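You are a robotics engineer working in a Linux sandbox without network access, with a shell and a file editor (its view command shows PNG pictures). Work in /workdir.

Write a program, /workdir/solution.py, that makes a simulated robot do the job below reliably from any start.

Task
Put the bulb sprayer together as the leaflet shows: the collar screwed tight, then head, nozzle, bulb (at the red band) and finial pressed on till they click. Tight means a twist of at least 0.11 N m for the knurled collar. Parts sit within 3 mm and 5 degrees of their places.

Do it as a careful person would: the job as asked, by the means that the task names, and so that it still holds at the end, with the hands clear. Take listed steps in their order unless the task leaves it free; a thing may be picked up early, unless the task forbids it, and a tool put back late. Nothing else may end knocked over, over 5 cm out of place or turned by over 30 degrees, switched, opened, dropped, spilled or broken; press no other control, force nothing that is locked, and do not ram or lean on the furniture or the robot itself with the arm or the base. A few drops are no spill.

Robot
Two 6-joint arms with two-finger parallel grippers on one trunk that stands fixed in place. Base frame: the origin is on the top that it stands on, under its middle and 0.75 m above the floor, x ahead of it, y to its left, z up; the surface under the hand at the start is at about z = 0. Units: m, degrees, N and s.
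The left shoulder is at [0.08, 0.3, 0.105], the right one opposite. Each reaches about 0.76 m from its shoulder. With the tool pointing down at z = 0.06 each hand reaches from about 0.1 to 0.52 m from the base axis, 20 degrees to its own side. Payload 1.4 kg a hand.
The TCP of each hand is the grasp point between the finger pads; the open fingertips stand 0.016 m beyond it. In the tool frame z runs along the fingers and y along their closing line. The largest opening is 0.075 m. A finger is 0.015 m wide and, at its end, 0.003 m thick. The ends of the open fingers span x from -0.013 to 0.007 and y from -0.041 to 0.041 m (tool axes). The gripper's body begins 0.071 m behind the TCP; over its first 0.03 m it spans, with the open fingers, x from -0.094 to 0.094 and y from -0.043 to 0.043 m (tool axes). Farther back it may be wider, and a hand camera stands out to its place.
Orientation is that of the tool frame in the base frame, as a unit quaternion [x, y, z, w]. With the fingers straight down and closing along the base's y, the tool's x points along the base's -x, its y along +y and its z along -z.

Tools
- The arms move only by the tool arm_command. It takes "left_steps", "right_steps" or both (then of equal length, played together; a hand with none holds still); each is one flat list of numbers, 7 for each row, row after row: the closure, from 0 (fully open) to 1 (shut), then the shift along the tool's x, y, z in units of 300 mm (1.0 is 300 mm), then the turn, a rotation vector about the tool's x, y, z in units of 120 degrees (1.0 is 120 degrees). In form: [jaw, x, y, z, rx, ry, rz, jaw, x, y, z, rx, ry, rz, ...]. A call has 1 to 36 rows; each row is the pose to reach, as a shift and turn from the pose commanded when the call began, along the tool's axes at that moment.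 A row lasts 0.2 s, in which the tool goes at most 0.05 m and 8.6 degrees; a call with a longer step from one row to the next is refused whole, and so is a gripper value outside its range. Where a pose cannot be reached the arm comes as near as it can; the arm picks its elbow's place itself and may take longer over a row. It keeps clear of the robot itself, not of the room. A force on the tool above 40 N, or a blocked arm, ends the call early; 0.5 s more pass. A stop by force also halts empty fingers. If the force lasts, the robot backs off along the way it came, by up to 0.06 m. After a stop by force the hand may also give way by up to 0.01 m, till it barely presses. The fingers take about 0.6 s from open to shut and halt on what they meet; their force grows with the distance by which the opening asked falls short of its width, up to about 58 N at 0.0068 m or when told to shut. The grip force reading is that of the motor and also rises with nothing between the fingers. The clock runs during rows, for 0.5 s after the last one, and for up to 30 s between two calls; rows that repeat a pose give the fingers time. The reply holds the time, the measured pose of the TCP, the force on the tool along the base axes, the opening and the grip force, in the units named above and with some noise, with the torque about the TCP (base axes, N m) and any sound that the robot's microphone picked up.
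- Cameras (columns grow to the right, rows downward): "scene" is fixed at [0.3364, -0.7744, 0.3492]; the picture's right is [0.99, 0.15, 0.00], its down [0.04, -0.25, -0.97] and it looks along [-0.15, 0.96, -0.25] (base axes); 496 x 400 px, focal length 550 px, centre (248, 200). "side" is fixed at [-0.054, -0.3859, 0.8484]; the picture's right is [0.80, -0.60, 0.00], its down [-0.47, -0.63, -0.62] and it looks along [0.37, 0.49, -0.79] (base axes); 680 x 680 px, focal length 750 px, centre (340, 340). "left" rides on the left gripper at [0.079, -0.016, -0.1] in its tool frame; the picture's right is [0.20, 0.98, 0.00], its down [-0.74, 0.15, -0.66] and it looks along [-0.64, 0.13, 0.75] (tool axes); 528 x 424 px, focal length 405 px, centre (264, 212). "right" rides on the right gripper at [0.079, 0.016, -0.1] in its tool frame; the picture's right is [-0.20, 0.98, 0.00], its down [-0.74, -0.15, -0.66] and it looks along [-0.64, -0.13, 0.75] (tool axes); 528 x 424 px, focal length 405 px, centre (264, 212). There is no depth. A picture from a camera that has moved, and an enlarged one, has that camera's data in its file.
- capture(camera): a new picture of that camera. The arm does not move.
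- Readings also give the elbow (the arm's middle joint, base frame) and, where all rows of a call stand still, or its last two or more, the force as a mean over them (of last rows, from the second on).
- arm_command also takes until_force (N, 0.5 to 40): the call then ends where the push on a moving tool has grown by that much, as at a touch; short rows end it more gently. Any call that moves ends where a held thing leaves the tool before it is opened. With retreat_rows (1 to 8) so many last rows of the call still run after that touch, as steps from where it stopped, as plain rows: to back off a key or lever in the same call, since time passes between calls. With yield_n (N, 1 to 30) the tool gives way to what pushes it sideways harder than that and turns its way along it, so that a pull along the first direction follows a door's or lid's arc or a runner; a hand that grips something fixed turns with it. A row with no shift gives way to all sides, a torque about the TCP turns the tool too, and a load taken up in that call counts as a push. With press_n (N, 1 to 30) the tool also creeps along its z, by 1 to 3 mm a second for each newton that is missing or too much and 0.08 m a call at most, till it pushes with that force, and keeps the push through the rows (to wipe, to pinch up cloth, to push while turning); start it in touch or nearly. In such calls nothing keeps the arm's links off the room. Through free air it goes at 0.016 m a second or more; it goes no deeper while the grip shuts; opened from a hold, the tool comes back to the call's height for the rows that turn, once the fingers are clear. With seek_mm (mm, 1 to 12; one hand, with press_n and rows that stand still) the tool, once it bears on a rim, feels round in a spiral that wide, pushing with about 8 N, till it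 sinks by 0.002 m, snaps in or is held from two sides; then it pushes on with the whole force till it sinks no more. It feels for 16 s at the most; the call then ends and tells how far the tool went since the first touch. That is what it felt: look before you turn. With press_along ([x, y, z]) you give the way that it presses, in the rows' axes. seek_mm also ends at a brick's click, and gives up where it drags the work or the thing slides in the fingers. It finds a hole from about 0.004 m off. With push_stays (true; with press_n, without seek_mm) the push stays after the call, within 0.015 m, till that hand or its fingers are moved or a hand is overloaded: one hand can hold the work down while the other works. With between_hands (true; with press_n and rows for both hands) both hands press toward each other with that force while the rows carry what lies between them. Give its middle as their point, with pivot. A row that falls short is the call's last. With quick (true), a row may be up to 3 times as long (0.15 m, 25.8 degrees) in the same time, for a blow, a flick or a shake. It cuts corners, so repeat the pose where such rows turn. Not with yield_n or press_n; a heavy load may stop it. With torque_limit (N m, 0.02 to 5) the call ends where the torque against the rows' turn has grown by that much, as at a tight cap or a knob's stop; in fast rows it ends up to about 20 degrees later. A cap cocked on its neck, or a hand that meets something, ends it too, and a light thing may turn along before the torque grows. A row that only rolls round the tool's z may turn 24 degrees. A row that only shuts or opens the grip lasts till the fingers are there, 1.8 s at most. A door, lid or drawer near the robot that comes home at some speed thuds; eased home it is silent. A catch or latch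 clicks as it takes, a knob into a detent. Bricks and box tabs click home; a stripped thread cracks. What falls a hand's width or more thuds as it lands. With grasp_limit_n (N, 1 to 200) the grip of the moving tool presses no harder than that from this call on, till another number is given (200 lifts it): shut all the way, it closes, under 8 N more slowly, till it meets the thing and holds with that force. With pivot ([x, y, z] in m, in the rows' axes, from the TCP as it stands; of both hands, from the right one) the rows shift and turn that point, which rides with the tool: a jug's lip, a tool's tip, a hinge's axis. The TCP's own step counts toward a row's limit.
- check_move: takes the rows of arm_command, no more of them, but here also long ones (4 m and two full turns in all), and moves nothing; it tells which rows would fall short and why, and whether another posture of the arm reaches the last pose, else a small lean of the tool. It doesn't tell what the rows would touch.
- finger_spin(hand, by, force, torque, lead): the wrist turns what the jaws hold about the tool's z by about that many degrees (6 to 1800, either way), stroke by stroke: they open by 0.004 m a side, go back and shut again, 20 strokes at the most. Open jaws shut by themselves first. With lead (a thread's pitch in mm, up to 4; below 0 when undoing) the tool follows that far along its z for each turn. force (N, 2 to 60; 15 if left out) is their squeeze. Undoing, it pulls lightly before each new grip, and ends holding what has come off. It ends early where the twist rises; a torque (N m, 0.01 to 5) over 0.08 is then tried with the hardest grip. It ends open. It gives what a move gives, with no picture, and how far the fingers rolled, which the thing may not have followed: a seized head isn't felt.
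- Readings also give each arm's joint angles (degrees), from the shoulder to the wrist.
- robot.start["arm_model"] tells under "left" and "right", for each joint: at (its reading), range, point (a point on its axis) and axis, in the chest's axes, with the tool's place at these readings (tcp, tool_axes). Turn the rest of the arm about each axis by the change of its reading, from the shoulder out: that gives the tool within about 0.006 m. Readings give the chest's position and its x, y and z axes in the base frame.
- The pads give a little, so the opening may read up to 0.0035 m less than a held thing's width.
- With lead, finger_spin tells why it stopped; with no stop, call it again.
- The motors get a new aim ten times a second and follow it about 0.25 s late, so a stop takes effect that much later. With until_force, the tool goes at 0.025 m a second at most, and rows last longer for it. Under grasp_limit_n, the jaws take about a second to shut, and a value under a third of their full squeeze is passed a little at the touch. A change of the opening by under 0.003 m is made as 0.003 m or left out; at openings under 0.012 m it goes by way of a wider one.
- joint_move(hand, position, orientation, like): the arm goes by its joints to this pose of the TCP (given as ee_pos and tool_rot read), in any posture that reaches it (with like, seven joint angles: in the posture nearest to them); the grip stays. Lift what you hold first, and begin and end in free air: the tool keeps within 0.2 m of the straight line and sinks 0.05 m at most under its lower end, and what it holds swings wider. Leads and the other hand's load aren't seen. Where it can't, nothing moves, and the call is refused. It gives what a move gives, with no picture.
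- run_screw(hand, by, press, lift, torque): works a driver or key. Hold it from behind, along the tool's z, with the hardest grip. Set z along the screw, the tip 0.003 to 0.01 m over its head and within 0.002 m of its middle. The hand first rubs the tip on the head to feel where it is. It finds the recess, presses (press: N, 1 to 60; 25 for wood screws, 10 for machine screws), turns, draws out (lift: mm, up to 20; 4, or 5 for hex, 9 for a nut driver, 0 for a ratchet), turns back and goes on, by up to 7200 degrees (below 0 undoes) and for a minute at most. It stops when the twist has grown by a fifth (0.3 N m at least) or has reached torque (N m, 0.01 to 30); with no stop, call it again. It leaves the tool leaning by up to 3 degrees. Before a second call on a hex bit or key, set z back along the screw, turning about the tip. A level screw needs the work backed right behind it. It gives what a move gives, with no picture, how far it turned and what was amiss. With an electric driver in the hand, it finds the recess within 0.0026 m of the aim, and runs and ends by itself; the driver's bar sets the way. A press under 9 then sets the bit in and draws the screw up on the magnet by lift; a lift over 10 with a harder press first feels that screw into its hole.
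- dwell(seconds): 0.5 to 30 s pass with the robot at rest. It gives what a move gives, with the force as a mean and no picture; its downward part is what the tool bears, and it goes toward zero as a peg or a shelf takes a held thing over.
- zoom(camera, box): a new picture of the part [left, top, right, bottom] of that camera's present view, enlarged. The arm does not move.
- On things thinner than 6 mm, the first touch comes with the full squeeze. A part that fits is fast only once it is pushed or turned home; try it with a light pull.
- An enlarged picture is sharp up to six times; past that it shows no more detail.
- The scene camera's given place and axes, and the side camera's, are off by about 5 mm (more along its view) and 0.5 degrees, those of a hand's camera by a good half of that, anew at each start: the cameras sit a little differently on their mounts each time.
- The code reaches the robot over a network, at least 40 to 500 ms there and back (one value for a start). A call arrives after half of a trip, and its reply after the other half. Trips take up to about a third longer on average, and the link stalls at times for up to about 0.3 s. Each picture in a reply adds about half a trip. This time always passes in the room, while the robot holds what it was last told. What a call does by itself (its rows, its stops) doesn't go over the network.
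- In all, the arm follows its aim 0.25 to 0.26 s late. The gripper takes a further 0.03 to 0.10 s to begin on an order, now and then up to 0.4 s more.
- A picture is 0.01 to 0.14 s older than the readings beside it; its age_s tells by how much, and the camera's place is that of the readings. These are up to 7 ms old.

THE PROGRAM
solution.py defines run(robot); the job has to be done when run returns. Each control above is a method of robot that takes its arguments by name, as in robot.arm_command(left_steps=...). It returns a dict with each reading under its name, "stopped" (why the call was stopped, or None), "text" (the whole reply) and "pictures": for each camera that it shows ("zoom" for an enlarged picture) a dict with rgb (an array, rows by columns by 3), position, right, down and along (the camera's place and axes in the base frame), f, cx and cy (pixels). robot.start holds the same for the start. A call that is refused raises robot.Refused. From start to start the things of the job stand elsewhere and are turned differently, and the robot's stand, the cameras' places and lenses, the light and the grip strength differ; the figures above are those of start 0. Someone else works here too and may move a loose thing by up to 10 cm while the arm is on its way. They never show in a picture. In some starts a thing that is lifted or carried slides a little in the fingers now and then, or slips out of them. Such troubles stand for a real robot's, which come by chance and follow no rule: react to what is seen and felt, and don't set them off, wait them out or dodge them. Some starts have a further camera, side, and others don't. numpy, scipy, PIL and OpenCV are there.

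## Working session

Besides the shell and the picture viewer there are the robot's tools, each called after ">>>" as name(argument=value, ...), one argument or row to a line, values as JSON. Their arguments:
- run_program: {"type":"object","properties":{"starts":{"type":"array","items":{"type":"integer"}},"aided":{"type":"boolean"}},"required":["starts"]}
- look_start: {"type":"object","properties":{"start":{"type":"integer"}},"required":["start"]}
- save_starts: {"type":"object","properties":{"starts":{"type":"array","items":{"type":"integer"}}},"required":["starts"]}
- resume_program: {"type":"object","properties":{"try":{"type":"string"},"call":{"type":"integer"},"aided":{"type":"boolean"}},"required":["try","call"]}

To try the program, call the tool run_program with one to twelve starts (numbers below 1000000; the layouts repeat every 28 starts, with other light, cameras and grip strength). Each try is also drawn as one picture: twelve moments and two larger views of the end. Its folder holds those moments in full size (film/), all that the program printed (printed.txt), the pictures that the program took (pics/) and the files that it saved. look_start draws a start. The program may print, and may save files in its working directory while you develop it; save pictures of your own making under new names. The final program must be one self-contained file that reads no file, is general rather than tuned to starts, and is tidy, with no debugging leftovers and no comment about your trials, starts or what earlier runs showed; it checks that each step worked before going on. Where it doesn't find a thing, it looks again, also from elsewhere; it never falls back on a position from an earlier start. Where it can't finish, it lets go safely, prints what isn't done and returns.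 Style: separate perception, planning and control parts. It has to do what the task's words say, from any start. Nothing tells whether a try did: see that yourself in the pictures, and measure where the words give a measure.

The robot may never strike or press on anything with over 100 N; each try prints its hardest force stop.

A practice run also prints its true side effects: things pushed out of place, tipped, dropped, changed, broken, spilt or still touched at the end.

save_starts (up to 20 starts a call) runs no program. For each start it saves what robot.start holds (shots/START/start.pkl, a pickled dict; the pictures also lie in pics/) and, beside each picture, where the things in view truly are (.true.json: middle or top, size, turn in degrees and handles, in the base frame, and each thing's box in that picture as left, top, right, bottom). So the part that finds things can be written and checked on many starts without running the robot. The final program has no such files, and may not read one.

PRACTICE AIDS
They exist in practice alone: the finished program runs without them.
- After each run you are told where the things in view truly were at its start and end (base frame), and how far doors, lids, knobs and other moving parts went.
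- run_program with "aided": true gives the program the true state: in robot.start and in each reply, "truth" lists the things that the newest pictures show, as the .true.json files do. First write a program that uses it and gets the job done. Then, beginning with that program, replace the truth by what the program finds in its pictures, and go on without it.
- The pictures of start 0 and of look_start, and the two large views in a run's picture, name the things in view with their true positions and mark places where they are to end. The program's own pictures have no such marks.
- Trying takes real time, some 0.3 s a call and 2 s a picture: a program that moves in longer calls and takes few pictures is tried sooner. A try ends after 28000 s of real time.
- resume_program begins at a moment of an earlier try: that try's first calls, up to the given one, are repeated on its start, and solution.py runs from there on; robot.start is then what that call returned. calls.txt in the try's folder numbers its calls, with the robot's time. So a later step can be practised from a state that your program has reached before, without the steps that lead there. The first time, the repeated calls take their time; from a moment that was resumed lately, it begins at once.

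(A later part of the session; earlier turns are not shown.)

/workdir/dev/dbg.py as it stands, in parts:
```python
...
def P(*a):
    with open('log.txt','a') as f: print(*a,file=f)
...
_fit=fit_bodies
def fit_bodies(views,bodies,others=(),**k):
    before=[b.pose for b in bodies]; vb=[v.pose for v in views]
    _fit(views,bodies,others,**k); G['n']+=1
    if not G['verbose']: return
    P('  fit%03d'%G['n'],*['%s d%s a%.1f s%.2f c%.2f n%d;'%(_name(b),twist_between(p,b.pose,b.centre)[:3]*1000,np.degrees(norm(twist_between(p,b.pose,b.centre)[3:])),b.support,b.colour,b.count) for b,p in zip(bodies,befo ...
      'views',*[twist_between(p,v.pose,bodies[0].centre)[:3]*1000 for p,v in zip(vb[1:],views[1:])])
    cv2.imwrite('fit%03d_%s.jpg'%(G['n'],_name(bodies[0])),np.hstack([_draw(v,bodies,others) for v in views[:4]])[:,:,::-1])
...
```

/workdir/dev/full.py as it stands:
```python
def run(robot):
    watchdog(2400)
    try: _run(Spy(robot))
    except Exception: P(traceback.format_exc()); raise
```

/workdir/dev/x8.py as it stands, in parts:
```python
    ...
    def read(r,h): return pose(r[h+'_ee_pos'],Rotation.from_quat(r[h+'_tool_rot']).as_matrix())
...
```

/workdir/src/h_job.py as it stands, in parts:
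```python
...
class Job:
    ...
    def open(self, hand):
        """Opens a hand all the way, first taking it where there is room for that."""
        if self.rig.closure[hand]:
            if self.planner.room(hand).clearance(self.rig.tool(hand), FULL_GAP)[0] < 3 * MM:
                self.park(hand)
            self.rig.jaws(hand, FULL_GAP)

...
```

```bash
cd /workdir; cat src/h_job.py
```

```text
# ======================================================================================
# The job
# ======================================================================================

STATION = np.array([0.24, 0.02])
COLLAR_HEIGHT, COLLAR_WIDTH = SEATS["collar"][2, 3] + 17 * MM, GRIPS["collar"][0].width
CORNERS = np.array(list(itertools.product((-1, 1), repeat=3)))
TABLE = np.stack(np.meshgrid(np.arange(0.02, 0.44, 0.03), np.arange(-0.33, 0.4, 0.03), [0.015]), -1).reshape(-1, 3)
TABLE = TABLE[cdist(TABLE[:, :2], [[0, 0], BASE["left"][:2], BASE["right"][:2]]).min(1) > 0.08]
# How near to its seat a part has to be held before it may be let go to drop there; the others are pressed till they click.
DROPS = {"ring": 5 * MM, "tube": 3 * MM, "collar": 7 * MM}
SURE, ATTEMPTS = 0.56, 6


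class Job:
    def __init__(self, robot):
        self.calibration, self.scene = Calibration(), Scene()
        self.rig = Rig(robot, self.calibration, self.scene)
        self.planner = Planner(self.scene, self.calibration, robot.start["pictures"])
        self.doubted, self.widths = set(), {}
        self.station, self.askew, self.turned = None, np.eye(4), 0.0

    # ---- moving about

    def go(self, hand, goal, floor=0.0):
        """Takes a hand to a pose by a clear route, the other hand giving way if it has to."""
        route = self.planner.route(hand, goal, self.rig.gap(hand), floor)
        if route is None and self.scene.holder("flacon") != OTHER[hand] and self.park(OTHER[hand]):
            route = self.planner.route(hand, goal, self.rig.gap(hand), floor)
        if route is None:
            raise Failed(f"no clear route for the {hand} hand")
        self.travel(hand, route)

    def travel(self, hand, route):
        stopped = self.rig.follow(hand, route)
        if stopped:
            raise Failed(f"the {hand} hand stopped on its way: {stopped}")

    def park(self, hand):
        """Takes a hand up and out of the way. Returns whether it moved."""
        goal = self.planner.parking(hand)
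        route = self.planner.route(hand, goal, self.rig.gap(hand)) if norm((goal - self.rig.tool(hand))[:3, 3]) > 0.03 else None
        if route is not None:
            self.travel(hand, route)
        return route is not None

    def open(self, hand):
        """Opens a hand all the way, first taking it where there is room for that."""
        if self.rig.closure[hand]:
            if self.planner.room(hand).clearance(self.rig.tool(hand), FULL_GAP)[0] < 3 * MM:
                self.park(hand)
            self.rig.jaws(hand, FULL_GAP)

    # ---- looking

    def scan(self, hand, points, wanted, count):
        """Pictures of the wanted points from a few places, well above whatever may stand about."""
        for each in (hand, OTHER[hand]):
            self.park(each)
        self.open(hand)
        views = []
        for tool in self.planner.survey(hand, points, wanted, count, 0.11):
            route = self.planner.route(hand, tool, FULL_GAP, 0.1)
            if route is not None:
                self.travel(hand, route)
                views.append(self.rig.look(hand))
        return views

    def survey(self):
        """Looks the whole table over, learns the arms' errors and finds the board and the parts."""
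        scene, views = self.scene, []
        for hand in HANDS:
            wanted = ramp(TABLE[:, 1] * SIDE[hand], -0.16, -0.06) * (0.3 + ramp(TABLE[:, 0], 0.08, 0.14))
            own = self.scan(hand, TABLE, wanted, 8)
            for view in own:
                self.calibration.add(view)
            self.calibration.learn_mount(own)
            views += own
        if not self.calibration.solve():
            raise Failed("the board is not in sight")
        scene.board = self.calibration.board_pose()
        scene.poses.update({name: scene.board @ T for name, T in STOWED.items()})
        self.rig.update()
        for view in views:
            view.pose = self.calibration.camera(view.state)
            view.grippers[0] = self.calibration.tool(view.state), view.state.gap
        self.note("views", views)
        for name in ("flacon", "head", "collar", "finial", "ring"):
            self.locate(name, views)

    def locate(self, name, views=()):
        """Finds a resting part. Till it is sure, it looks closer at the likeliest place, round the last known one, or everywhere."""
        scene, views = self.scene, list(views)
        last = scene.poses.get(name)
        hints = [last] * (last is not None and name != "flacon") + ([scene.seat(name)] if name in SEATS and last is not None else [])
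        visited = []
        for _ in range(7):
            finder = Finder(views, scene.board)
            rating, T = finder.find(name, scene.members(name), scene.solids([name]), hints) if views else (0.0, None)
            self.note("locate", name, rating, T, views)
            fresh = T is not None and not any(norm(T[:2, 3] - place) < 0.02 for place in visited)
            if rating > (SURE if fresh else SURE - 0.1):
                scene.poses[name] = T
                self.doubted.discard(name)
                return
            if fresh and rating > 0.35:
                visited.append(T[:2, 3])
                points, count = apply(T, SHAPES[name].centre) + CORNERS * [0.025, 0.025, 0.005], 3
            elif last is not None and not views:
                points, count = TABLE[np.argsort(norm(TABLE[:, :2] - last[:2, 3]))[:50]], 4
            else:
                points, count = TABLE, 5
            free = [hand for hand in HANDS if hand not in scene.held]
            for hand in free if len(points) == len(TABLE) else [max(free, key=lambda h: SIDE[h] * points[:, 1].mean())]:
                views += self.scan(hand, points, (0.01 + ramp(points[:, 1] * SIDE[hand], -0.16, -0.06)) / (0.3 + finder.shown(points)), count)
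        raise Failed(f"the {name} can't be found")

    def around(self, name, room):
        T = self.scene.poses[name]
        hull = np.vstack([apply(T @ place, shape.hull[::4]) for shape, place in self.scene.members(name)])
        return (hull[:, None] + CORNERS * room).reshape(-1, 3)

    def recheck(self, name, hand):
        """Has a hand's camera confirm where a resting part is."""
        view = self.rig.look(hand, self.around(name, 8 * MM))
        view.slack = FIRM
        T = self.scene.poses[name]
        upright = abs(T[2, 2]) > 0.995
        body = Body(self.scene.members(name), T, information([4 * MM, 4 * MM, 0.6 * MM], [0.3, 0.3, 3] if upright else [2, 2, 10]), 7 * MM)
        fit_bodies([view], [body], self.scene.solids([name]))
        if body.support < 0.3 or body.colour < 0.35:
            raise Lost(name)
        self.scene.poses[name] = body.pose

    def measure(self, hand, name):
        """Looks with both cameras at a held part and at what it goes on. The part may have slid in the jaws."""
        scene, tool = self.scene, self.rig.tool(hand)
        part, base = scene.mating(hand, name)
        points = np.vstack([base.centre + CORNERS * 17 * MM, apply(part.pose, Z * 10 * MM) + CORNERS * 15 * MM])
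        own, other = (self.rig.look(h, points) for h in (hand, OTHER[hand]))
        own.slack, read, fits = FIRM, other.pose, []
        for swing in (None, 0, -14, 14):
            part, base = scene.mating(hand, name)
            if swing is not None:
                part.pose = twisted(part.pose, np.r_[0, 0, 0, tool[:3, 1] * np.radians(swing)], tool[:3, 3])
                part.information, part.reach, base.reach = part.information / 4, 9 * MM, 9 * MM
            other.pose = self.askew @ read
            fit_bodies([own, other], [part, base], scene.solids([name, "flacon"]))
            fits.append((part, base, other.pose))
            if min(part.support, base.support) > 0.48:
                break
        part, base, other.pose = max(fits, key=lambda fit: fit[0].support + fit[1].support + 0.05 * (fit is fits[0]))
        for thing, body in (("flacon", base), (name, part)):
            if body.support < 0.28 or body.colour < 0.3:
                raise Lost(thing)
        self.askew = other.pose @ inverse(read)
        scene.held[hand] = name, inverse(tool) @ part.pose
        scene.poses.update({name: part.pose, "flacon": base.pose})
        if scene.holder("flacon"):
            scene.held[OTHER[hand]] = "flacon", inverse(self.rig.tool(OTHER[hand])) @ base.pose

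    # ---- taking and laying down

    def take(self, name, pick):
        hand, scene, rig = pick.hand, self.scene, self.rig
        self.park(OTHER[hand])
        self.open(hand)
        way = Z if pick.from_above else -(scene.poses[name] @ pick.grasp)[:3, 2]
        self.go(hand, shifted(scene.poses[name] @ pick.grasp, way * STANDOFF))
        self.recheck(name, hand)
        tool = scene.poses[name] @ pick.grasp
        rig.closure[hand] = 1 - (pick.width + 2 * JAW_ROOM) / FULL_GAP
        rig.straight(hand, shifted(tool, way * 0.025))
        rig.straight(hand, shifted(tool, way * 5 * MM), until_force=9)
        for higher in (0, 1.3 * MM, 2.6 * MM):
            rig.steer(hand, shifted(tool, way * higher), tool[:3, 3], way, 1.1 * MM, 0.9 * MM, 5)
            rig.jaws(hand, 0)
            spare = rig.gap(hand) - pick.width
            if abs(spare) < 4.5 * MM:
                break
            rig.jaws(hand, max(pick.width, rig.gap(hand)) + 2 * JAW_ROOM)
            if spare < 0 or higher > 2 * MM or name not in STOWED:
                raise Lost(name)
        in_hand = inverse(rig.tool(hand)) @ scene.poses[name]
        across = inverse(pick.grasp)[1, :3]
        in_hand = twisted(in_hand, np.r_[0, 0, 0, np.cross(in_hand[:3, :3] @ across, Y)], apply(in_hand, pick.grasp[:3, 3]))
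        scene.held[hand] = name, shifted(in_hand, -Y * apply(in_hand, pick.grasp[:3, 3])[1])
        self.widths[hand] = rig.gap(hand)
        rig.update()

    def release(self, hand):
        self.rig.jaws(hand, self.rig.gap(hand) + 2 * JAW_ROOM)
        if self.scene.held.pop(hand, [None])[0] == "flacon":
            self.scene.stand_flacon()

    def lay(self, hand, goal):
        name, in_hand = self.scene.held[hand]
        tool = goal @ inverse(in_hand)
        self.go(hand, shifted(tool, Z * 6 * MM))
        self.rig.straight(hand, shifted(tool, -Z * 1.5 * MM), until_force=8)
        self.release(hand)
        self.scene.poses[name] = shifted(goal, (self.scene.poses[name] - goal)[:3, 3] * [1, 1, 0])

    def fetch(self, name):
        """Takes a part so that it can be put on, laying it down anew on the way if need be. Returns the hand."""
        for _ in range(4):
            pick, axis = self.planner.fetch(name), self.scene.poses[name][:3, 2]
            self.take(name, pick)
            if name == "tube" and axis[2] > 0.9:
                self.travel(pick.hand, line_between(self.rig.tool(pick.hand), shifted(self.rig.tool(pick.hand), axis * (TRAVEL[name] + HOVER))))
            if pick.lay is None:
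                return pick.hand
            self.lay(pick.hand, pick.lay)
        raise Failed(f"the {name} does not come to lie as needed")

    def place_flacon(self):
        """Stands the flacon where both hands can work on it."""
        scene, planner = self.scene, self.planner
        F = scene.poses["flacon"]
        if self.station is not None and norm(F[:2, 3] - self.station) < 0.04:
            return
        for hand, (name, _) in list(scene.held.items()):
            self.lay(hand, planner.laying(hand))
        spots = planner.free_spots("flacon", STATION, 2, 0.02)
        if norm(spots[0][:2] - F[:2, 3]) > 0.03:
            pick = planner.move("flacon", [(3 * k, pose(spot, F[:3, :3])) for k, spot in enumerate(spots)])
            self.take("flacon", pick)
            self.lay(pick.hand, pick.lay)
        self.station = scene.poses["flacon"][:2, 3].copy()

    # ---- putting parts on

    def present(self, hand, name):
        """Brings a held part before its seat, with the other hand watching it or holding the sprayer against it."""
        other, planner = OTHER[hand], self.planner
        if name in BRACES:
            seated, pick = planner.bracing(hand, name)
            on_flacon = inverse(self.scene.poses["flacon"]) @ seated
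            self.take("flacon", pick)
            seated = self.scene.poses["flacon"] @ on_flacon
        else:
            seated = planner.seatings(hand, name)[0][0]
        self.go(hand, shifted(seated, self.scene.seat(name)[:3, 2] * (TRAVEL[name] + HOVER)))
        self.askew = np.eye(4)
        if name in BRACES:
            return
        self.open(other)
        routes = (planner.route(other, tool, FULL_GAP) for tool in planner.watch(hand, name, seated))
        route = next((route for route in routes if route is not None), None)
        if route is None:
            raise Failed(f"the {other} hand has no view of the {name}'s seat")
        self.travel(other, route)

    def line_up(self, hand, name, short):
        """Steers a held part, by what both cameras see, till it is in line with its seat and `short` of it."""
        scene = self.scene
        for _ in range(4):
            seat = scene.seat(name)
            self.rig.steer(hand, scene.aimed(hand, name, short), apply(seat, Z * short), seat[:3, 2], 0.5 * MM, 2.5 * MM)
            self.measure(hand, name)
            if norm(scene.short_of_seat(name)[:2]) < 0.7 * MM and angle_between(scene.poses[name][:3, 2], scene.seat(name)[:3, 2]) < 2:
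                return

    def slide(self, hand, name, way):
        """Moves a held part toward its seat (or, below 0, away from it), till it has gone that far or meets something."""
        self.rig.straight(hand, shifted(self.rig.tool(hand), -self.scene.seat(name)[:3, 2] * way), step=5 * MM, until_force=8)

    def press_home(self, hand, name, force, clicks):
        """Presses a part on. Returns whether it clicked or, failing that, holds against a light pull."""
        scene, rig = self.scene, self.rig
        if rig.clicks == clicks:
            rig.push(hand, -scene.seat(name)[:3, 2], scene.poses[name][:3, 3], force, scene.holder("flacon"))
        if rig.clicks > clicks:
            return True
        before = rig.tool(hand)
        self.slide(hand, name, -6 * MM)
        self.measure(hand, name)
        fast = scene.short_of_seat(name)[2] < 2 * MM
        if fast:
            rig.straight(hand, before, until_force=8)
        return fast

    def put_on(self, hand, name):
        """Guides a part that is before its seat on to it, and lets go."""
        scene, clicks, short = self.scene, self.rig.clicks, TRAVEL[name] + 2.5 * MM
        self.measure(hand, name)
        for force in (30, 33, 36):
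            self.line_up(hand, name, short)
            self.note("lined", name)
            self.slide(hand, name, scene.short_of_seat(name)[2] + 0.5 * MM)
            self.measure(hand, name)
            self.note("entered", name)
            off = scene.short_of_seat(name)
            if name in DROPS:
                done = off[2] < DROPS[name] and norm(off[:2]) < 2.5 * MM
            else:
                done = (off[2] < TRAVEL[name] - 2.5 * MM or norm(off[:2]) < 1.2 * MM) and self.press_home(hand, name, force, clicks)
            if done:
                self.release(hand)
                if scene.holder("flacon"):
                    self.release(OTHER[hand])
                scene.mount(name)
                return
            short = min(scene.short_of_seat(name)[2] + 3 * MM, TRAVEL[name] + 2.5 * MM)
        raise Failed(f"the {name} does not go on")

    def fit(self, name):
        if name in DROPS and not self.scene.holder(name) and norm(self.scene.short_of_seat(name)) < DROPS[name]:
            return self.scene.mount(name)
        self.place_flacon()
        if name in BRACES and not self.scene.holder(name):
            self.face_front()
        hand = self.scene.holder(name) or self.fetch(name)
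        self.present(hand, name)
        self.put_on(hand, name)

    # ---- turning

    def grip_collar(self, hand, tools):
        """Grips the collar at the first of some upright poses about its axis. Returns them as the hand now stands."""
        rig, opening = self.rig, COLLAR_WIDTH + 2 * JAW_ROOM
        self.park(OTHER[hand])
        if norm((tools[0] - rig.tool(hand))[:3, 3]) > 0.012 or abs(rig.gap(hand) - opening) > 5 * MM or "head" in self.scene.fitted:
            self.open(hand)
            self.go(hand, shifted(tools[0], Z * 0.03))
            before = self.scene.poses["flacon"].copy()
            self.recheck("flacon", hand)
            tools = shifted(tools, (self.scene.poses["flacon"] - before)[:3, 3] * [1, 1, 0])
            rig.closure[hand] = 1 - opening / FULL_GAP
            rig.straight(hand, shifted(tools[0], Z * 4 * MM), until_force=9)
        else:
            q, goal = rig.states[hand].q, self.calibration.joints_for(hand, tools[0])
            rig.send({hand: np.linspace(q, goal, 3 + int(abs(goal[5] - q[5]) / 8))})
        rig.steer(hand, tools[0], tools[0, :3, 3], Z, 1 * MM, 2.5 * MM, 3)
        rig.jaws(hand, 0)
        if abs(rig.gap(hand) - COLLAR_WIDTH) > 4.5 * MM:
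            self.release(hand)
            raise Lost("flacon")
        return shifted(tools, (rig.tool(hand) - tools[0])[:3, 3] * [0.5, 0.5, 1])

    def tighten(self, name):
        """Screws the collar down stroke by stroke, bearing on it so that the mat holds the flacon.
        It is tight when, near the thread's end, the torque stops the hand twice."""
        rig, planner, stops = self.rig, self.planner, 0
        yaws = np.arange(360, -360, -7.5)
        hand = max(HANDS, key=lambda h: len(planner.stroke(h, COLLAR_HEIGHT, COLLAR_WIDTH, yaws))
                   - 50 * norm((rig.tool(h) - self.scene.poses["flacon"])[:3, 3]))
        for _ in range(9):
            tools = self.grip_collar(hand, planner.stroke(hand, COLLAR_HEIGHT, COLLAR_WIDTH, yaws)[:34])
            roll = rig.states[hand].q[5]
            try:
                stopped = rig.screw(hand, tools[:8] if stops else tools, 24, 0.2)
            finally:
                self.turned += abs(rig.states[hand].q[5] - roll)
                self.release(hand)
            stops += stopped and self.turned > 500
            self.note("turned", self.turned, stops)
            if stops >= 2 or stops and self.turned > 1000:
                return
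        raise Failed(f"the {name} does not come tight")

    def face_front(self):
        """Turns the sprayer by its collar till the head's red end faces the robot."""
        for _ in range(4):
            F = self.scene.poses["flacon"]
            wanted, yaw = turn_to_front(F), FRONT - turn_to_front(F)
            if abs(wanted) < FRONT_TOLERANCE:
                return
            options = []
            for hand, across in itertools.product(HANDS, (0, 180)):
                tools = self.planner.stroke(hand, COLLAR_HEIGHT, COLLAR_WIDTH, yaw + across + np.linspace(0, wanted, 2 + int(abs(wanted) / 8)))
                if len(tools) > 1 and abs(tools[0, :3, 0] @ F[:3, 0]) > 0.9999:
                    options.append((len(tools), hand, tools))
            if not options:
                raise Failed("no hand can turn the sprayer")
            _, hand, tools = max(options, key=lambda option: option[0])
            tools = self.grip_collar(hand, tools)
            self.scene.held[hand] = "flacon", inverse(self.rig.tool(hand)) @ pose(self.scene.poses["flacon"][:3, 3], F[:3, :3])
            self.widths[hand] = self.rig.gap(hand)
            self.travel(hand, tools)
            self.release(hand)

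    # ---- mishaps

    def regroup(self, keep):
        """Brings the hands and what is known back into order after a mishap. A part that is held well may be kept."""
        scene, rig = self.scene, self.rig
        for hand in sorted(scene.held, key=lambda h: scene.held[h][0] == "flacon"):
            name = scene.held[hand][0]
            rig.stay(hand, 2)
            if abs(rig.gap(hand) - self.widths[hand]) > 2.5 * MM:
                self.doubted.add(name)
            if rig.gap(hand) < 2 * MM or name == "flacon" and scene.poses[name][2, 3] < BOARD_TOP + 5 * MM:
                self.release(hand)
            elif name != "flacon" and norm(scene.short_of_seat(name)[:2]) < 6 * MM and scene.short_of_seat(name)[2] < TRAVEL[name] + 4 * MM:
                self.slide(hand, name, scene.short_of_seat(name)[2] - TRAVEL[name] - HOVER)
        for hand, (name, _) in list(scene.held.items()):
            if not keep or name in self.doubted or name == "flacon":
                self.lay(hand, self.planner.laying(hand))
        for name in sorted(self.doubted & set(scene.poses), key=lambda name: name != "flacon"):
            self.locate(name)

    def persist(self, step, *arguments):
        """Does a step, and tries it anew after each mishap."""
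        for attempt in range(ATTEMPTS):
            try:
                if attempt:
                    self.regroup(keep=attempt % 2)
                return step(*arguments)
            except Failed as failure:
                print(f"Mishap: {failure}.")
                self.note("mishap", failure)
                if isinstance(failure, Lost):
                    self.doubted.add(failure.name)
        raise Failed("it failed too often")

    def withdraw(self):
        """Lays down what is still held and takes both hands clear."""
        self.doubted.clear()
        for step in [functools.partial(self.regroup, False)] * 2 + [functools.partial(self.park, hand) for hand in HANDS * 2]:
            try:
                step()
            except Failed as failure:
                print(f"Mishap while withdrawing: {failure}.")

    def note(self, *a):
        pass


STEPS = [("finding the parts", Job.survey), ("the ring", Job.fit, "ring"), ("the dip tube", Job.fit, "tube"), ("the collar", Job.fit, "collar"),
         ("tightening the collar", Job.tighten, "collar"), ("the head", Job.fit, "head"), ("the nozzle", Job.fit, "nozzle"),
         ("the bulb", Job.fit, "bulb"), ("the finial", Job.fit, "finial")]


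def run(robot):
    job = Job(robot)
    for done, (_, step, *arguments) in enumerate(STEPS):
        try:
            job.persist(step, job, *arguments)
        except Failed:
            print("Not done: " + ", ".join(title for title, *_ in STEPS[done:]) + ".")
            break
    else:
        print("The sprayer is together.")
    job.withdraw()
```

```bash
cd /workdir; python3 - <<'E'
import re
s=open('dev/dbg.py').read()
s=s.replace("def fit_bodies(views,bodies,others=(),**k):","def fit_bodies(views,bodies,others=(),*a,**k):").replace("_fit(views,bodies,others,**k)","_fit(views,bodies,others,*a,**k)")
open('dev/dbg.py','w').write(s)
s=open('dev/full.py').read()
s=s.replace("P(traceback.format_exc()); raise","P(traceback.format_exc()); print('CRASH',traceback.format_exc().splitlines()[-1])")
open('dev/full.py','w').write(s)
E
cat src/g_control.py src/e_find.py
```

```text
# ======================================================================================
# Control
# ======================================================================================

def read_joints(hand, reply):
    """An arm's joint angles, made finer by the tool pose that is read beside them."""
    q = np.delete(reply[f"{hand}_joint angles"], 2)
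    read = pose(reply[f"{hand}_ee_pos"], Rotation.from_quat(reply[f"{hand}_tool_rot"]).as_matrix())
    J, frames = jacobian(hand, q)
    weights = 1 / np.r_[[0.11 * MM] * 3, np.radians([0.06] * 3)]
    wanted = np.r_[twist_between(frames[-1], read, frames[-1][:3, 3]) * weights, np.zeros(6)]
    return q + np.degrees(np.linalg.lstsq(np.vstack([J * weights[:, None], np.eye(6) / np.radians(0.04)]), wanted, rcond=None)[0])


JOINT_STIFFNESS = np.array([150, 370, 350, 20, 15, 11.0])


def efforts(hand, q, force, lever):
    """The joints' torques with which a hand exerts a force at a lever from its TCP."""
    return jacobian(hand, q)[0].T @ np.r_[force, np.cross(lever, force)]


def yielding(hand, q, force, lever):
    """Degrees by which each joint gives way under those torques."""
    return np.degrees(efforts(hand, q, force, lever) / JOINT_STIFFNESS)


class Rig:
    """Sends moves to the robot, takes pictures and keeps the scene up with the readings."""

    ROWS = 36
    PLAY = 2.5 * MM

    def __init__(self, robot, calibration, scene):
        self.robot, self.calibration, self.scene = robot, calibration, scene
        self.closure = dict.fromkeys(HANDS, 0.0)
        self.ways = dict.fromkeys(HANDS, np.zeros(6))
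        self.reply, self.states, self.clicks = robot.start, {}, 0
        self.update()

    def update(self):
        for hand in HANDS:
            self.states[hand] = ArmState(hand, read_joints(hand, self.reply), self.ways[hand], self.reply[f"{hand}_finger_gap"])
            self.scene.put(hand, self.calibration.tool(self.states[hand]), self.states[hand].gap)

    def tool(self, hand):
        return self.scene.hands[hand][0]

    def gap(self, hand):
        return self.scene.hands[hand][1]

    def call(self, control, **arguments):
        try:
            self.reply = getattr(self.robot, control)(**arguments)
        except self.robot.Refused as refusal:
            raise Failed(f"{control} was refused: {refusal}") from None
        self._listen(self.reply)
        self.update()
        return self.reply

    def _listen(self, reply):
        self.clicks += any("click" in line or "snap" in line for line in reply["text"].split("\n") if line.startswith("heard"))
        return reply

    def _rows(self, hand, joints):
        """Rows that lead from the first of these commanded joint angles through the others."""
        for step in np.diff(joints, axis=0):
            self.ways[hand] = np.clip(self.ways[hand] + step / 0.15, -1, 1)
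        tools = forward(hand, joints)
        steps = inverse(tools[0]) @ tools[1:]
        turns = np.degrees(Rotation.from_matrix(steps[:, :3, :3]).as_rotvec())
        return np.column_stack([np.full(len(steps), self.closure[hand]), steps[:, :3, 3] / 0.3, turns / 120]).ravel().tolist()

    def send(self, joints, **options):
        """Plays joint angles for one hand or both. Returns why they stopped early, or None."""
        reply = self.call("arm_command", **{f"{hand}_steps": self._rows(hand, q) for hand, q in joints.items()}, **options)
        return reply["stopped"] or ("out of reach" if "out of reach" in reply["text"] else None)

    def _joints(self, hand, tools):
        joints = np.array([self.calibration.joints_for(hand, T) for T in (self.tool(hand), *tools)])
        if np.isnan(joints).any():
            raise Failed(f"the {hand} arm is too short for its move")
        return joints

    def follow(self, hand, tools, **options):
        """Takes a hand through true poses."""
        joints = self._joints(hand, tools)
        for first in range(0, len(tools), self.ROWS):
            stopped = self.send({hand: joints[first:first + self.ROWS + 1]}, **options)
            if stopped:
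                return stopped
        return None

    def straight(self, hand, goal, step=0.02, **options):
        return self.follow(hand, line_between(self.tool(hand), goal, step), **options)

    def stay(self, hand, rows, **options):
        return self.follow(hand, [self.tool(hand)] * rows, **options)

    def steer(self, hand, goal, point, axis, within, short, steps=7):
        """Brings a hand toward a pose along an axis, in short steps that each mend the sideways error of a point that
        rides with it (given at the goal). Going one way only keeps the joints' friction as it will be further in."""
        off = twist_between(goal, self.tool(hand), point)
        if norm(off[:3]) > 9 * MM or norm(off[3:]) > np.radians(3) or off[:3] @ axis < -1 * MM:
            self.straight(hand, shifted(goal, axis * 4 * MM))
        for _ in range(steps):
            off = twist_between(goal, self.tool(hand), point)
            ahead, aside = off[:3] @ axis, off[:3] - axis * (off[:3] @ axis)
            if norm(aside) < within and -1.2 * MM < ahead < short:
                return
            step = np.r_[-0.8 * aside - axis * np.clip(0.7 * ahead, -2 * MM, 2.5 * MM), -0.8 * off[3:]]
            self.follow(hand, [twisted(self.tool(hand), step, point + off[:3])])

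    def force(self, hand):
        return np.array(self.reply.get(f"{hand}_mean force", self.reply[f"{hand}_ft_force"]))

    def _unload(self, commands):
        self.send({hand: np.linspace(command, self.states[hand].q, 5) for hand, command in commands.items()})

    def push(self, hand, way, point, most, brace=None):
        """Pushes ever harder along a line, up to a force or till a click is heard; a second hand may brace against it.
        The joints are soft, so each is commanded ahead by what it will yield, and what it still yields is mended."""
        ways = {hand: way, **({brace: -way} if brace else {})}
        first = {h: self.tool(h) for h in ways}
        commands = {h: self.states[h].q for h in ways}
        offs = dict.fromkeys(ways, np.zeros(6))
        force, idle, clicks = 0.0, self.force(hand) @ way, self.clicks
        for _ in range(18):
            more, goals = np.clip(most - force, 1.5, 3.5), {}
            for h, along in ways.items():
                q, lever = self.states[h].q, first[h][:3, 3] - point
                shift = offs[h][:3] - way * (offs[h][:3] @ way) * (h == hand)
                mend = np.linalg.solve(jacobian(h, q)[0], np.r_[shift + np.cross(offs[h][3:], lever), offs[h][3:]])
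                goals[h] = commands[h] + yielding(h, q, along * more, -lever) - np.clip(0.6 * np.degrees(mend), -3, 3)
            stopped = self.send({h: np.linspace(commands[h], goals[h], 3)[[0, 1, 2, 2, 2]] for h in ways})
            if stopped and stopped != "out of reach":
                raise Failed(f"the push was cut short: {stopped}")
            commands, force = goals, 0.5 * idle - self.force(hand) @ way
            for h, along in ways.items():
                self.states[h].load = -efforts(h, self.states[h].q, along * max(force - 2, 0), point - first[h][:3, 3])
                offs[h] = twist_between(first[h], self.calibration.tool(self.states[h]), point)
            strayed = any(norm(np.cross(off[:3], way)) > 6 * MM or norm(off[:3]) > 0.015 or norm(off[3:]) > np.radians(6) for off in offs.values())
            self.trace(force, offs.values(), commands)
            if self.clicks > clicks or force > most - 1 or strayed or stopped:
                break
        self._unload(commands)

    def trace(self, *a):
        pass

    def screw(self, hand, tools, force, torque):
        """Turns a hand through poses while it bears down with a force. Returns whether the torque stopped it."""
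        joints = self._joints(hand, shifted(tools, -Z * self.PLAY))
        joints[1:] += [yielding(hand, q, -Z * force, 0 * Z) for q in joints[1:]]
        stopped = self.send({hand: np.linspace(joints[0], joints[1], 4)})
        stopped = stopped or self.send({hand: joints[1:]}, torque_limit=torque)
        if not self.reply["stopped"]:
            self._unload({hand: self.states[hand].q + joints[-1] - self._joints(hand, tools[-1:])[-1]})
        if stopped and "torque" not in stopped:
            raise Failed(f"the turn was cut short: {stopped}")
        return bool(stopped)

    def jaws(self, hand, gap, **options):
        self.closure[hand] = float(np.clip(1 - gap / FULL_GAP, 0, 1))
        self.stay(hand, 1, **options)

    def look(self, hand, points=None):
        """A picture from a hand's camera, enlarged round the points if there are any."""
        state = self.states[hand]
        where = self.calibration.camera(state)
        if points is None:
            picture = self._listen(self.robot.capture(camera=hand))["pictures"][hand]
        else:
            eye = Eye(self.robot.start["pictures"][hand], where)
            pixels = np.clip(eye.project(points), 0, eye.size)
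            half = eye.size / 2 * np.clip((np.ptp(pixels, axis=0) / eye.size).max(), 1 / 6, 0.98)
            middle = np.clip((pixels.min(0) + pixels.max(0)) / 2, half, eye.size - half)
            box = np.r_[middle - half, middle + half].astype(int).tolist()
            picture = self._listen(self.robot.zoom(camera=hand, box=box))["pictures"]["zoom"]
        return self.scene.block(View(picture, where, state), hand, self.tool(hand))

EDGE_TILTS = {"ring": (28,), "head": (83, 127), "finial": (115,), "collar": (25,)}


def ground_height(board, points):
    local = (points - board[:3, 3]) @ board[:3, :2]
    return BOARD_TOP * (np.abs(local) < BOARD_HALF).all(-1)


def grounded(name, T, board):
    """The pose set down on the board or the table and, where that is flat, tipped into the way that the part rests."""
    shape = SHAPES[name]
    if name == "ring" and T[2, 2] < 0:
        T = T @ pose(2 * shape.centre, turn(X, 180))
    tilt, levels = angle_between(T[:3, 2], Z), np.unique(ground_height(board, apply(T, shape.hull)))
    error = min((rest - tilt for rest in REST_TILTS[name]), key=abs)
    if abs(error) < (12 if len(levels) == 1 else 7):
        T = twisted(T, np.r_[0, 0, 0, unit(np.cross(Z, T[:3, 2])) * np.radians(error)], apply(T, shape.centre))
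    return shifted(T, Z * min(levels - apply(T, shape.hull)[:, 2].min(), key=abs))


class Finder:
    """Finds resting parts in pictures taken from several places."""

    STEP = 4 * MM
    GRID = np.stack(np.meshgrid(np.arange(-0.06, 0.47, STEP), np.arange(-0.42, 0.47, STEP), [0], indexing="ij"), -1)[:, :, 0]
    SHIFTS = np.stack(np.meshgrid(np.arange(-4, 5), np.arange(-4, 5), [0]), -1).reshape(-1, 3) * 2 * MM

    def __init__(self, views, board):
        self.views, self.board = views, board
        self.ground = self.GRID + Z * ground_height(board, self.GRID)[..., None]
        self.weights = [self._weights(view) for view in views]

    def _weights(self, view):
        """How well a view shows each place of the grid."""
        points = self.ground[1::3, 1::3] + Z * 0.01
        seen = view.shows(view.project(points), 8)
        seen[seen] = ~hidden(view, points[seen])
        return cv2.resize(seen * np.minimum(0.25 / norm(points - view.pose[:3, 3]), 1.2) ** 2, self.GRID.shape[1::-1])

    def shown(self, points):
        """How well the views together show some points."""
        cells = np.clip(np.rint((points - self.GRID[0, 0])[:, :2] / self.STEP).astype(int), 0, np.array(self.GRID.shape[:2]) - 1)
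        return sum((weight[cells[:, 0], cells[:, 1]] for weight in self.weights), np.zeros(len(points)))

    def places(self, name, others):
        """The places where the views most agree in showing a patch of a part's materials."""
        shape = SHAPES[name]
        size = min(shape.radius, 0.03) / self.STEP
        points = self.ground + Z * (0.035 if name == "flacon" else 0.01)
        votes = sum(weight * sample(sum(float(share) * marks for share, marks in zip(shape.shares, view.marks()) if share), view.project(points))
                    for view, weight in zip(self.views, self.weights))
        votes = votes / (sum(self.weights) + 0.3) * ((self.GRID - self.board[:3, 3]) @ self.board[:3, 0] < BOARD_HALF[0] + 0.012)
        taken = np.zeros(votes.shape, np.uint8)
        for other, T in others:
            cells = np.clip(np.rint((apply(T, other.skin[:, :3]) - self.GRID[0, 0])[:, :2] / self.STEP).astype(int), 0, np.array(votes.shape) - 1)
            taken[cells[:, 0], cells[:, 1]] = 1
        votes *= 1 - cv2.dilate(taken, np.ones((5, 5), np.uint8))
        votes = cv2.GaussianBlur(votes, (0, 0), 0.55 * size) - 0.7 * cv2.GaussianBlur(votes, (0, 0), 1.6 * size)
        found, best = [], votes.max()
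        while len(found) < 3 and votes.max() > max(0.02, 0.35 * best):
            found.append(np.unravel_index(np.argmax(votes), votes.shape))
            votes *= norm(self.GRID - self.GRID[found[-1]]) > 1.5 * size * self.STEP
        return found

    def _views_of(self, cell):
        """Up to four views that show a place well and from different sides."""
        worth = np.array([weight[cell] for weight in self.weights])
        rays, chosen = unit([view.pose[:3, 3] - self.ground[cell] for view in self.views]), []
        while len(chosen) < 4 and worth.max() > 0.05:
            chosen.append(np.argmax(worth))
            worth = worth * np.minimum(norm(rays - rays[chosen[-1]]) / 0.4, 1) ** 0.5
        return [self.views[k] for k in chosen]

    @staticmethod
    def likeness(name, poses, views, shifts):
        """For each pose and each shift of it, how well the part's colours agree with the views."""
        shape = SHAPES[name]
        skin = shape.coloured[np.linspace(0, len(shape.coloured) - 1, 220).astype(int)]
        materials, R = skin[:, 6].astype(int), poses[:, :3, :3].transpose(0, 2, 1)
        points, normals = skin[:, :3] @ R + poses[:, None, :3, 3], skin[:, 3:6] @ R
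        rarity, middle, total = 1 + 1.5 * (shape.shares[materials] < 0.2), points.mean((0, 1)), 0
        for view in views:
            weights = np.maximum(normals @ unit(view.pose[:3, 3] - middle), 0) * rarity
            pixels = view.project(points).astype(np.float32)[:, None] + (view.project(middle + shifts) - view.project(middle)).astype(np.float32)[:, None]
            at = np.clip((pixels + 0.5).astype(int), 0, view.size - 1)
            total += (view.marks()[materials, at[..., 1], at[..., 0]] * weights[:, None]).sum(-1) / weights.sum(-1)[:, None]
        return total / len(views)

    def guesses(self, name, members, place, views):
        """For each way in which a part can rest about a place, the pose that agrees best with the views."""
        shape, found = SHAPES[name], []
        at_edge = np.ptp(ground_height(self.board, place + self.SHIFTS * 2.5)) > 0
        shifts = self.SHIFTS * (2 if name in ("tube", "bulb") else 1)
        for tilt in REST_TILTS[name] + (EDGE_TILTS.get(name, ()) if at_edge else ()):
            poses = np.array([resting(name, place, tilt, yaw, spin) for spin in ((0, 180) if name == "head" and tilt else [0])
                              for yaw in (range(0, 360, 20) if tilt % 180 or name == "head" else [0])])
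            hulls = shape.hull @ poses[:, :3, :3].transpose(0, 2, 1) + poses[:, None, :3, 3]
            poses[:, 2, 3] += np.minimum((ground_height(self.board, hulls) - hulls[..., 2]).max(1), 4 * MM)
            table = self.likeness(name, poses, views, shifts)
            best, shift = np.unravel_index(table.argmax(), table.shape)
            found.append((table.max(), shifted(poses[best], shifts[shift])))
        found = [T for score, T in found if score > 0.7 * max(score for score, _ in found)]
        if any(member is SHAPES["head"] for member, _ in members[1:]):
            turned = pose(found[0][:3, 3], turn(Z, np.arange(0, 360, 10)))
            return [turned[self.likeness("head", turned @ SEATS["head"], views, shifts).max(1).argmax()]]
        return found

    def _fit(self, name, members, T, views, others):
        body = Body(members, T, information([5 * MM, 5 * MM, 2.5 * MM], [0.5, 0.5, 6] if name == "flacon" else 6), 4 * MM)
        fit_bodies([copy.copy(view) for view in views], [body], others, 70)
        rating = np.sqrt(body.support * self.likeness(name, body.pose[None], views, np.zeros((1, 3)))[0, 0]) * (1 - 0.3 / len(views) ** 2)
        self.trace(name, body, rating, views)
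        inside = any(other.distance(apply(inverse(place) @ body.pose, SHAPES[name].skin[:, :3])).min() < -4 * MM for other, place in others)
        return 0.0 if inside else rating, body.pose

    def find(self, name, members, others, hints=()):
        """How sure (0 to 1) the best-fitting pose of a part is, and that pose. `others` are the solids known
        to be about, and `hints` are poses off the ground that it may have."""
        found = [(0.0, None)]
        for T in hints:
            views = self._views_of(np.unravel_index(np.argmin(norm(self.GRID - T[:3, 3] * [1, 1, 0])), self.GRID.shape[:2]))
            found += [self._fit(name, members, T, views, others)] if views else []
        for cell in self.places(name, others):
            views = self._views_of(cell)
            if views and max(rating for rating, _ in found) < 0.66:
                fits = [self._fit(name, members, T, views, others) for T in self.guesses(name, members, self.ground[cell], views)]
                found += [(rating, grounded(name, T, self.board)) for rating, T in fits]
        return max(found, key=lambda option: option[0])

    def trace(self, *a):
        pass
```

```bash
cd /workdir; sed -n 1,290p src/f_plan.py
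```

```text
# ======================================================================================
# Planning
# ======================================================================================

class Scene:
    """Where things are believed to be. The flacon carries the parts that are on it."""

    def __init__(self):
        self.board = None
        self.poses = {}
        self.fitted = []
        self.held = {}
        self.hands = {}

    def members(self, name):
        return [(SHAPES[name], np.eye(4))] + [(SHAPES[part], SEATS[part]) for part in self.fitted if name == "flacon"]

    def solids(self, skip=()):
        return [(shape, T @ place) for name, T in self.poses.items() if name not in skip for shape, place in self.members(name)]

    def load(self, hand):
        """The solids that a hand carries, in its tool frame."""
        name, T = self.held.get(hand, (None, None))
        return [(shape, T @ place) for shape, place in self.members(name)] if name else []

    def holder(self, name):
        return next((hand for hand, (held, _) in self.held.items() if held == name), None)

    def seat(self, name):
        return self.poses["flacon"] @ SEATS[name]

    def short_of_seat(self, name):
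        return apply(inverse(self.seat(name)), self.poses[name][:3, 3])

    def aimed(self, hand, name, short):
        """The tool pose that has a held part in line with its seat and `short` of it."""
        T, seat = self.poses[name], self.seat(name)
        return pose(apply(seat, Z * short), turn_between(T[:3, 2], seat[:3, 2]) @ T[:3, :3]) @ inverse(self.held[hand][1])

    def stand_flacon(self, front=None):
        F = self.poses["flacon"]
        self.poses["flacon"] = pose([*F[:2, 3], BOARD_TOP], axes(Z, F[:3, 0] if front is None else front))

    def mount(self, name):
        """Counts a part to the sprayer. The head gives it its front."""
        T = self.poses.pop(name)
        self.fitted.append(name)
        self.stand_flacon(T[:3, 0] if name == "head" else None)

    def put(self, hand, tool, gap):
        self.hands[hand] = tool, gap
        if hand in self.held:
            name, in_hand = self.held[hand]
            self.poses[name] = tool @ in_hand

    def mating(self, hand, name):
        """A held part and the flacon as bodies to fit, about the place where they meet."""
        mouth = apply(self.seat(name), Z * (0 if name == "tube" else TRAVEL[name]))
        in_jaws = information([2.5 * MM, 0.6 * MM, 2.5 * MM], [0.8, 4, 0.8], self.hands[hand][0][:3, :3])
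        return [Body(self.members(name), self.poses[name], in_jaws, 4 * MM, mouth, 0.09 if name == "tube" else 0.045),
                Body(self.members("flacon"), self.poses["flacon"], information([3 * MM, 3 * MM, 1.5 * MM], [0.5, 0.5, 3]), 5 * MM, mouth, 0.026)]

    def block(self, eye, hand, tool):
        """Tells a hand's camera what of the robot may stand in its way."""
        eye.grippers = [(tool, self.hands[hand][1]), self.hands[OTHER[hand]]]
        eye.balls = np.vstack([covering_balls(hand, tool)[ARM_BALLS[hand][0] < 4], covering_balls(OTHER[hand], self.hands[OTHER[hand]][0]), MAST])
        return eye


def covering_balls(hand, tool):
    return balls(ball_centres(hand, chain(hand, np.nan_to_num(solve_joints(hand, tool)))), ARM_BALLS[hand][2])


class Room:
    """What one arm has to keep clear of. `other` is the other hand's pose and gap, if it counts."""

    NEAR = 0.035
    EASEL_FOOT, EASEL_LEAN = 0.012, 26.0
    UNSEEN_BOARD = pose([0.25, 0, BOARD_TOP])

    def __init__(self, scene, hand, other=None, skip=(), floor=0.0):
        self.hand, self.floor = hand, floor
        self.board = self.UNSEEN_BOARD if scene.board is None else scene.board
        carried = [scene.held[hand][0]] if hand in scene.held else []
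        groups = [balls(apply(T, shape.skin[:, :3])) for shape, T in scene.solids([*skip, *carried])]
        groups += [balls(apply(self.board, points)) for points in FIXTURES] + [MAST]
        self.groups = [(self._bound(group), group, 0) for group in groups]
        if other is not None:
            arm = covering_balls(OTHER[hand], other[0]) + np.outer(ARM_MARGINS, [0, 0, 0, 1])
            gripper = balls(apply(other[0], gripper_points(round(other[1], 3), 6 * MM)), 1 * MM)
            self.groups += [(self._bound(group), group, ARM_MARGINS) for group in (arm, gripper)]

    @staticmethod
    def _bound(group):
        middle = group[:, :3].mean(0)
        return balls([middle], (norm(group[:, :3] - middle) + group[:, 3]).max())

    def ground(self, points):
        """Distance of points from the table, the board and the leaflet's easel behind it."""
        local = (points - self.board[:3, 3]) @ self.board[:3, :3]
        lean = np.radians(self.EASEL_LEAN)
        easel = (BOARD_HALF[0] + self.EASEL_FOOT - local[..., 0]) * np.cos(lean) + points[..., 2] * np.sin(lean)
        return np.minimum(np.minimum(points[..., 2] - self.floor, easel), box_distance(local, [*-BOARD_HALF, -1], [*BOARD_HALF, 0]))

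    def clearance(self, tools, gap, load=()):
        """For each tool pose, how near the arm and its load come to anything."""
        tools = np.reshape(tools, (-1, 4, 4))
        links, _, radii = ARM_BALLS[self.hand]
        centres = ball_centres(self.hand, chain(self.hand, np.nan_to_num(solve_joints(self.hand, tools))))
        outline = np.vstack([gripper_points(round(gap, 3), 0.04)] + [apply(T, shape.hull) for shape, T in load])
        least = np.minimum(self.ground(outline @ tools[:, :3, :3].transpose(0, 2, 1) + tools[:, None, :3, 3]).min(1),
                           (self.ground(centres) + self.floor - radii)[:, links > 0].min(1))

        def from_hand(rows, points):
            local = (points - tools[rows, None, :3, 3]) @ tools[rows, :3, :3]
            return np.min([gripper_distance(local, gap)] + [shape.distance((local - T[:3, 3]) @ T[:3, :3]) for shape, T in load], axis=0)

        def from_arm(rows, things, extra):
            apart = cdist(centres[rows].reshape(-1, 3), things[:, :3]).reshape(-1, len(radii), len(things))
            return (np.minimum((apart - (radii + extra)[:, None]).min(1), from_hand(rows, things[:, :3])) - things[:, 3]).min(1)

        every, own = np.arange(len(tools)), links < 3
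        least = np.minimum(least, (from_hand(every, centres[:, own]) - radii[own]).min(1))
        least = np.minimum(least, (norm(centres[:, own] - centres[:, -1:]) - radii[own] - radii[-1]).min(1))
        for bound, things, extra in self.groups:
            rows = every[from_arm(every, bound, extra) < np.minimum(least, self.NEAR)]
            if len(rows):
                least[rows] = np.minimum(least[rows], from_arm(rows, things, extra))
        return np.minimum(least, self.NEAR)


@dataclass
class Grip:
    """A place to pinch a part: its height along the part's axis, the width there and the angles (about the
    axis) at which the jaws may close. `leans` are the least, best and most angles between the tool and the
    axis with which the part can be put on; above 0 the camera is on the side of the part's top."""
    height: float
    width: float
    leans: tuple = ()
    spins: tuple = tuple(range(0, 360, 15))


GRIPS = {"flacon": [Grip(72 * MM, 19.4 * MM), Grip(76 * MM, 27.4 * MM)],
         "ring": [Grip(6 * MM, 33 * MM, (-30, 0, 30))],
         "tube": [Grip(12 * MM, 9.2 * MM, (-40, 0, 40))],
         "collar": [Grip(9 * MM, 27.4 * MM, (0, 0, 0))],
         "head": [Grip(CROSS_HEIGHT, 2 * CROSS_HALF, (-80, 55, 80), (90, 270))],
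         "nozzle": [Grip(22 * MM, 13 * MM, (-115, -90, -65)), Grip(24.5 * MM, 13 * MM, (-115, -90, -65))],
         "bulb": [Grip(21 * MM, 12.4 * MM, (65, 90, 115))],
         "finial": [Grip(13.2 * MM, 17 * MM, (-80, 55, 80))]}
# Where the other hand holds the sprayer against a sideways push: in line with it, on the head's far side.
BRACES = {"nozzle": (SEATS["bulb"], Grip(3.5 * MM, 15 * MM)), "bulb": (SEATS["nozzle"], Grip(17 * MM, 13 * MM))}
PAD_DEPTHS = np.array([4, 8, 10, 11.5, 13.2]) * MM
JAW_ROOM, STANDOFF, HOVER = 6 * MM, 0.04, 8 * MM
FRONT, FRONT_TOLERANCE, REGRASP_COST = 195.0, 20.0, 3.0


def turn_to_front(T):
    """The turn that brings a head's red end round to face the robot, where both hands can work on it."""
    return (FRONT - np.degrees(np.arctan2(T[..., 1, 0], T[..., 0, 0])) + 180) % 360 - 180


class Grasps:
    """All the ways to hold a thing, as tool poses in its frame. Ways of one kind differ only by a turn about its axis."""

    def __init__(self, grips, members):
        skin = np.vstack([apply(T, shape.hull) for shape, T in members])
        self.tools, self.kind, self.width, self.cost, self.final = [], [], [], [], []
        for k, (grip, lean, depth) in enumerate(itertools.product(grips, np.arange(-175, 181, 5), PAD_DEPTHS)):
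            R = turn(Z, grip.spins) @ turn(Y, lean) @ DOWN
            tools = pose(Z * grip.height - R[:, :, 2] * depth, R)
            tools = tools[gripper_distance((skin - tools[:, None, :3, 3]) @ R, grip.width + 1.5 * MM).min(1) > 0]
            final = bool(grip.leans) and grip.leans[0] <= lean <= grip.leans[2]
            off_best = min(abs(lean - grip.leans[1]), abs(lean + grip.leans[1]) + 15) if final else 0
            for values, value in ((self.kind, k), (self.width, grip.width), (self.final, final),
                                  (self.cost, off_best / 25 + (depth / PAD_DEPTHS[-1]) ** 2 + 0.3 * grips.index(grip))):
                values += [value] * len(tools)
            self.tools += list(tools)
        self.tools, self.kind, self.width, self.cost, self.final = map(np.array, (self.tools, self.kind, self.width, self.cost, self.final))

    def by_kind(self, costs):
        """For each way, the least cost among the ways of its kind."""
        least = np.full(self.kind.max() + 1, np.inf)
        np.minimum.at(least, self.kind, costs)
        return least[self.kind]


@dataclass
class Pick:
    """A hand, its pose in the part's frame and the width between its jaws; and where to lay the part, if it can't go on from that grasp."""
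    hand: str
    grasp: np.ndarray
    width: float
    lay: np.ndarray = None
    from_above: bool = True


class Planner:
    """Chooses grasps, viewpoints and routes. It works with true poses and moves nothing."""

    def __init__(self, scene, calibration, lenses):
        self.scene, self.calibration, self.lenses = scene, calibration, lenses
        self.random = np.random.default_rng(1)
        self._grasps = {}

    def margin(self, hand, tools):
        return joint_margin(self.calibration.rough_joints(hand, tools))

    def room(self, hand, **options):
        return Room(self.scene, hand, self.scene.hands[OTHER[hand]], **options)

    def _alone(self, hand, **options):
        """An arm's room when the other one is parked."""
        return Room(self.scene, hand, (self.parking(OTHER[hand]), FULL_GAP), **options)

    # ---- routes

    def _within_reach(self, hand, tools):
        """The poses, bent where need be to keep off the joints' stops."""
        read = self.calibration.rough_joints(hand, tools)
        return forward(hand, np.nan_to_num(solve_joints(hand, tools) - read + np.clip(read, JOINT_LOW + 3, JOINT_HIGH - 3)))

    @staticmethod
    def _sweep(hand, a, b):
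        """Joint angles from a (left out) to b, a row's length apart."""
        rough = forward(hand, np.linspace(a, b, 9))
        steps = norm(np.diff(rough[:, :3, 3], axis=0)), Rotation.from_matrix(inverse(rough[:-1, :3, :3]) @ rough[1:, :3, :3]).magnitude()
        return np.linspace(a, b, int(8 * max(steps[0].max() / 0.025, np.degrees(steps[1].max()) / 7)) + 2)[1:]

    def _search(self, hand, starts, goals, free_part):
        """Grows a tree of joint angles from each end till the two meet. Returns the corners of the way, or None."""
        trees = [[[q] for q in starts], [[q] for q in goals]]

        def grow(tree, target):
            way = min(tree, key=lambda way: norm((way[-1] - target) * [1, 1, 0.8, 0.5, 0.4, 0.25]))
            line = self._sweep(hand, way[-1], target)
            count = free_part(line)
            if count:
                tree.append(way + [line[count - 1]])
            return count == len(line)

        for k in range(160):
            tree, other = trees[k % 2], trees[1 - k % 2]
            target = tree[self.random.integers(len(tree))][-1] + self.random.normal(size=6) * [25, 20, 20, 30, 30, 40]
            grow(tree, np.clip(target, np.maximum(JOINT_LOW, [-100, -60, 30, -90, 0, -120]) + 8, JOINT_HIGH - 8))
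            if grow(other, tree[-1][-1]):
                corners = trees[0][-1] + trees[1][-1][-2::-1]
                short = [0]
                while short[-1] < len(corners) - 1:
                    lines = ((j, self._sweep(hand, corners[short[-1]], corners[j])) for j in range(len(corners) - 1, short[-1] + 1, -1))
                    short.append(next((j for j, line in lines if free_part(line) == len(line)), short[-1] + 1))
                return [corners[j] for j in short]
        return None

    def route(self, hand, goal, gap, floor=0.0, margin=0.012):
        """Tool poses that lead clear of everything from where a hand is to a goal; None if there is no such way."""
        room, load, start = self.room(hand, floor=floor), self.scene.load(hand), self.scene.hands[hand][0]
        ends = room.clearance([start, goal], gap, load)
        if ends[1] < min(0, ends[0]) or self.margin(hand, goal) < 0:
            return None

        def exits(T, clear):
            found, back = [T[None]], -T[:3, 2]
            for shift in (0.03 * Z, 0.06 * Z, 0.11 * Z, 0.035 * back, 0.07 * back, -0.05 * X):
                line = line_between(T, shifted(T, shift), 0.015)
                if np.isfinite(solve_joints(hand, line)).all():
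                    line = self._within_reach(hand, line)
                    if room.clearance(line, gap, load).min() > min(clear, 3 * MM) - 0.5 * MM:
                        found.append(np.vstack([T[None], line]))
            return [(solve_joints(hand, line[-1]), line) for line in found]

        def free_part(joints):
            tools = forward(hand, joints)
            wanted = [c - 0.5 * MM + 0.3 * norm(tools[:, :3, 3] - T[:3, 3]) for c, T in zip(ends, (start, goal))]
            return np.argmin(np.r_[room.clearance(tools, gap, load) > np.minimum(np.minimum(*wanted), margin), False])

        outs, ins = exits(start, ends[0]), exits(goal, ends[1])
        pairs = sorted(itertools.product(outs, ins), key=lambda pair: len(pair[0][1]) + len(pair[1][1]))
        corners = next(([a, b] for (a, _), (b, _) in pairs if free_part(line := self._sweep(hand, a, b)) == len(line)), None)
        corners = corners or self._search(hand, [q for q, _ in outs], [q for q, _ in ins], free_part)
        if corners is None:
            return None
        out, back = (next(line for q, line in side if q is corner) for side, corner in ((outs, corners[0]), (ins, corners[-1])))
        legs = [out[1:]] + [forward(hand, self._sweep(hand, a, b)) for a, b in zip(corners, corners[1:])]
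        return np.vstack([np.vstack([leg, leg[-1:]]) for leg in legs] + [back[-2::-1]])

    @staticmethod
    def parking(hand):
```

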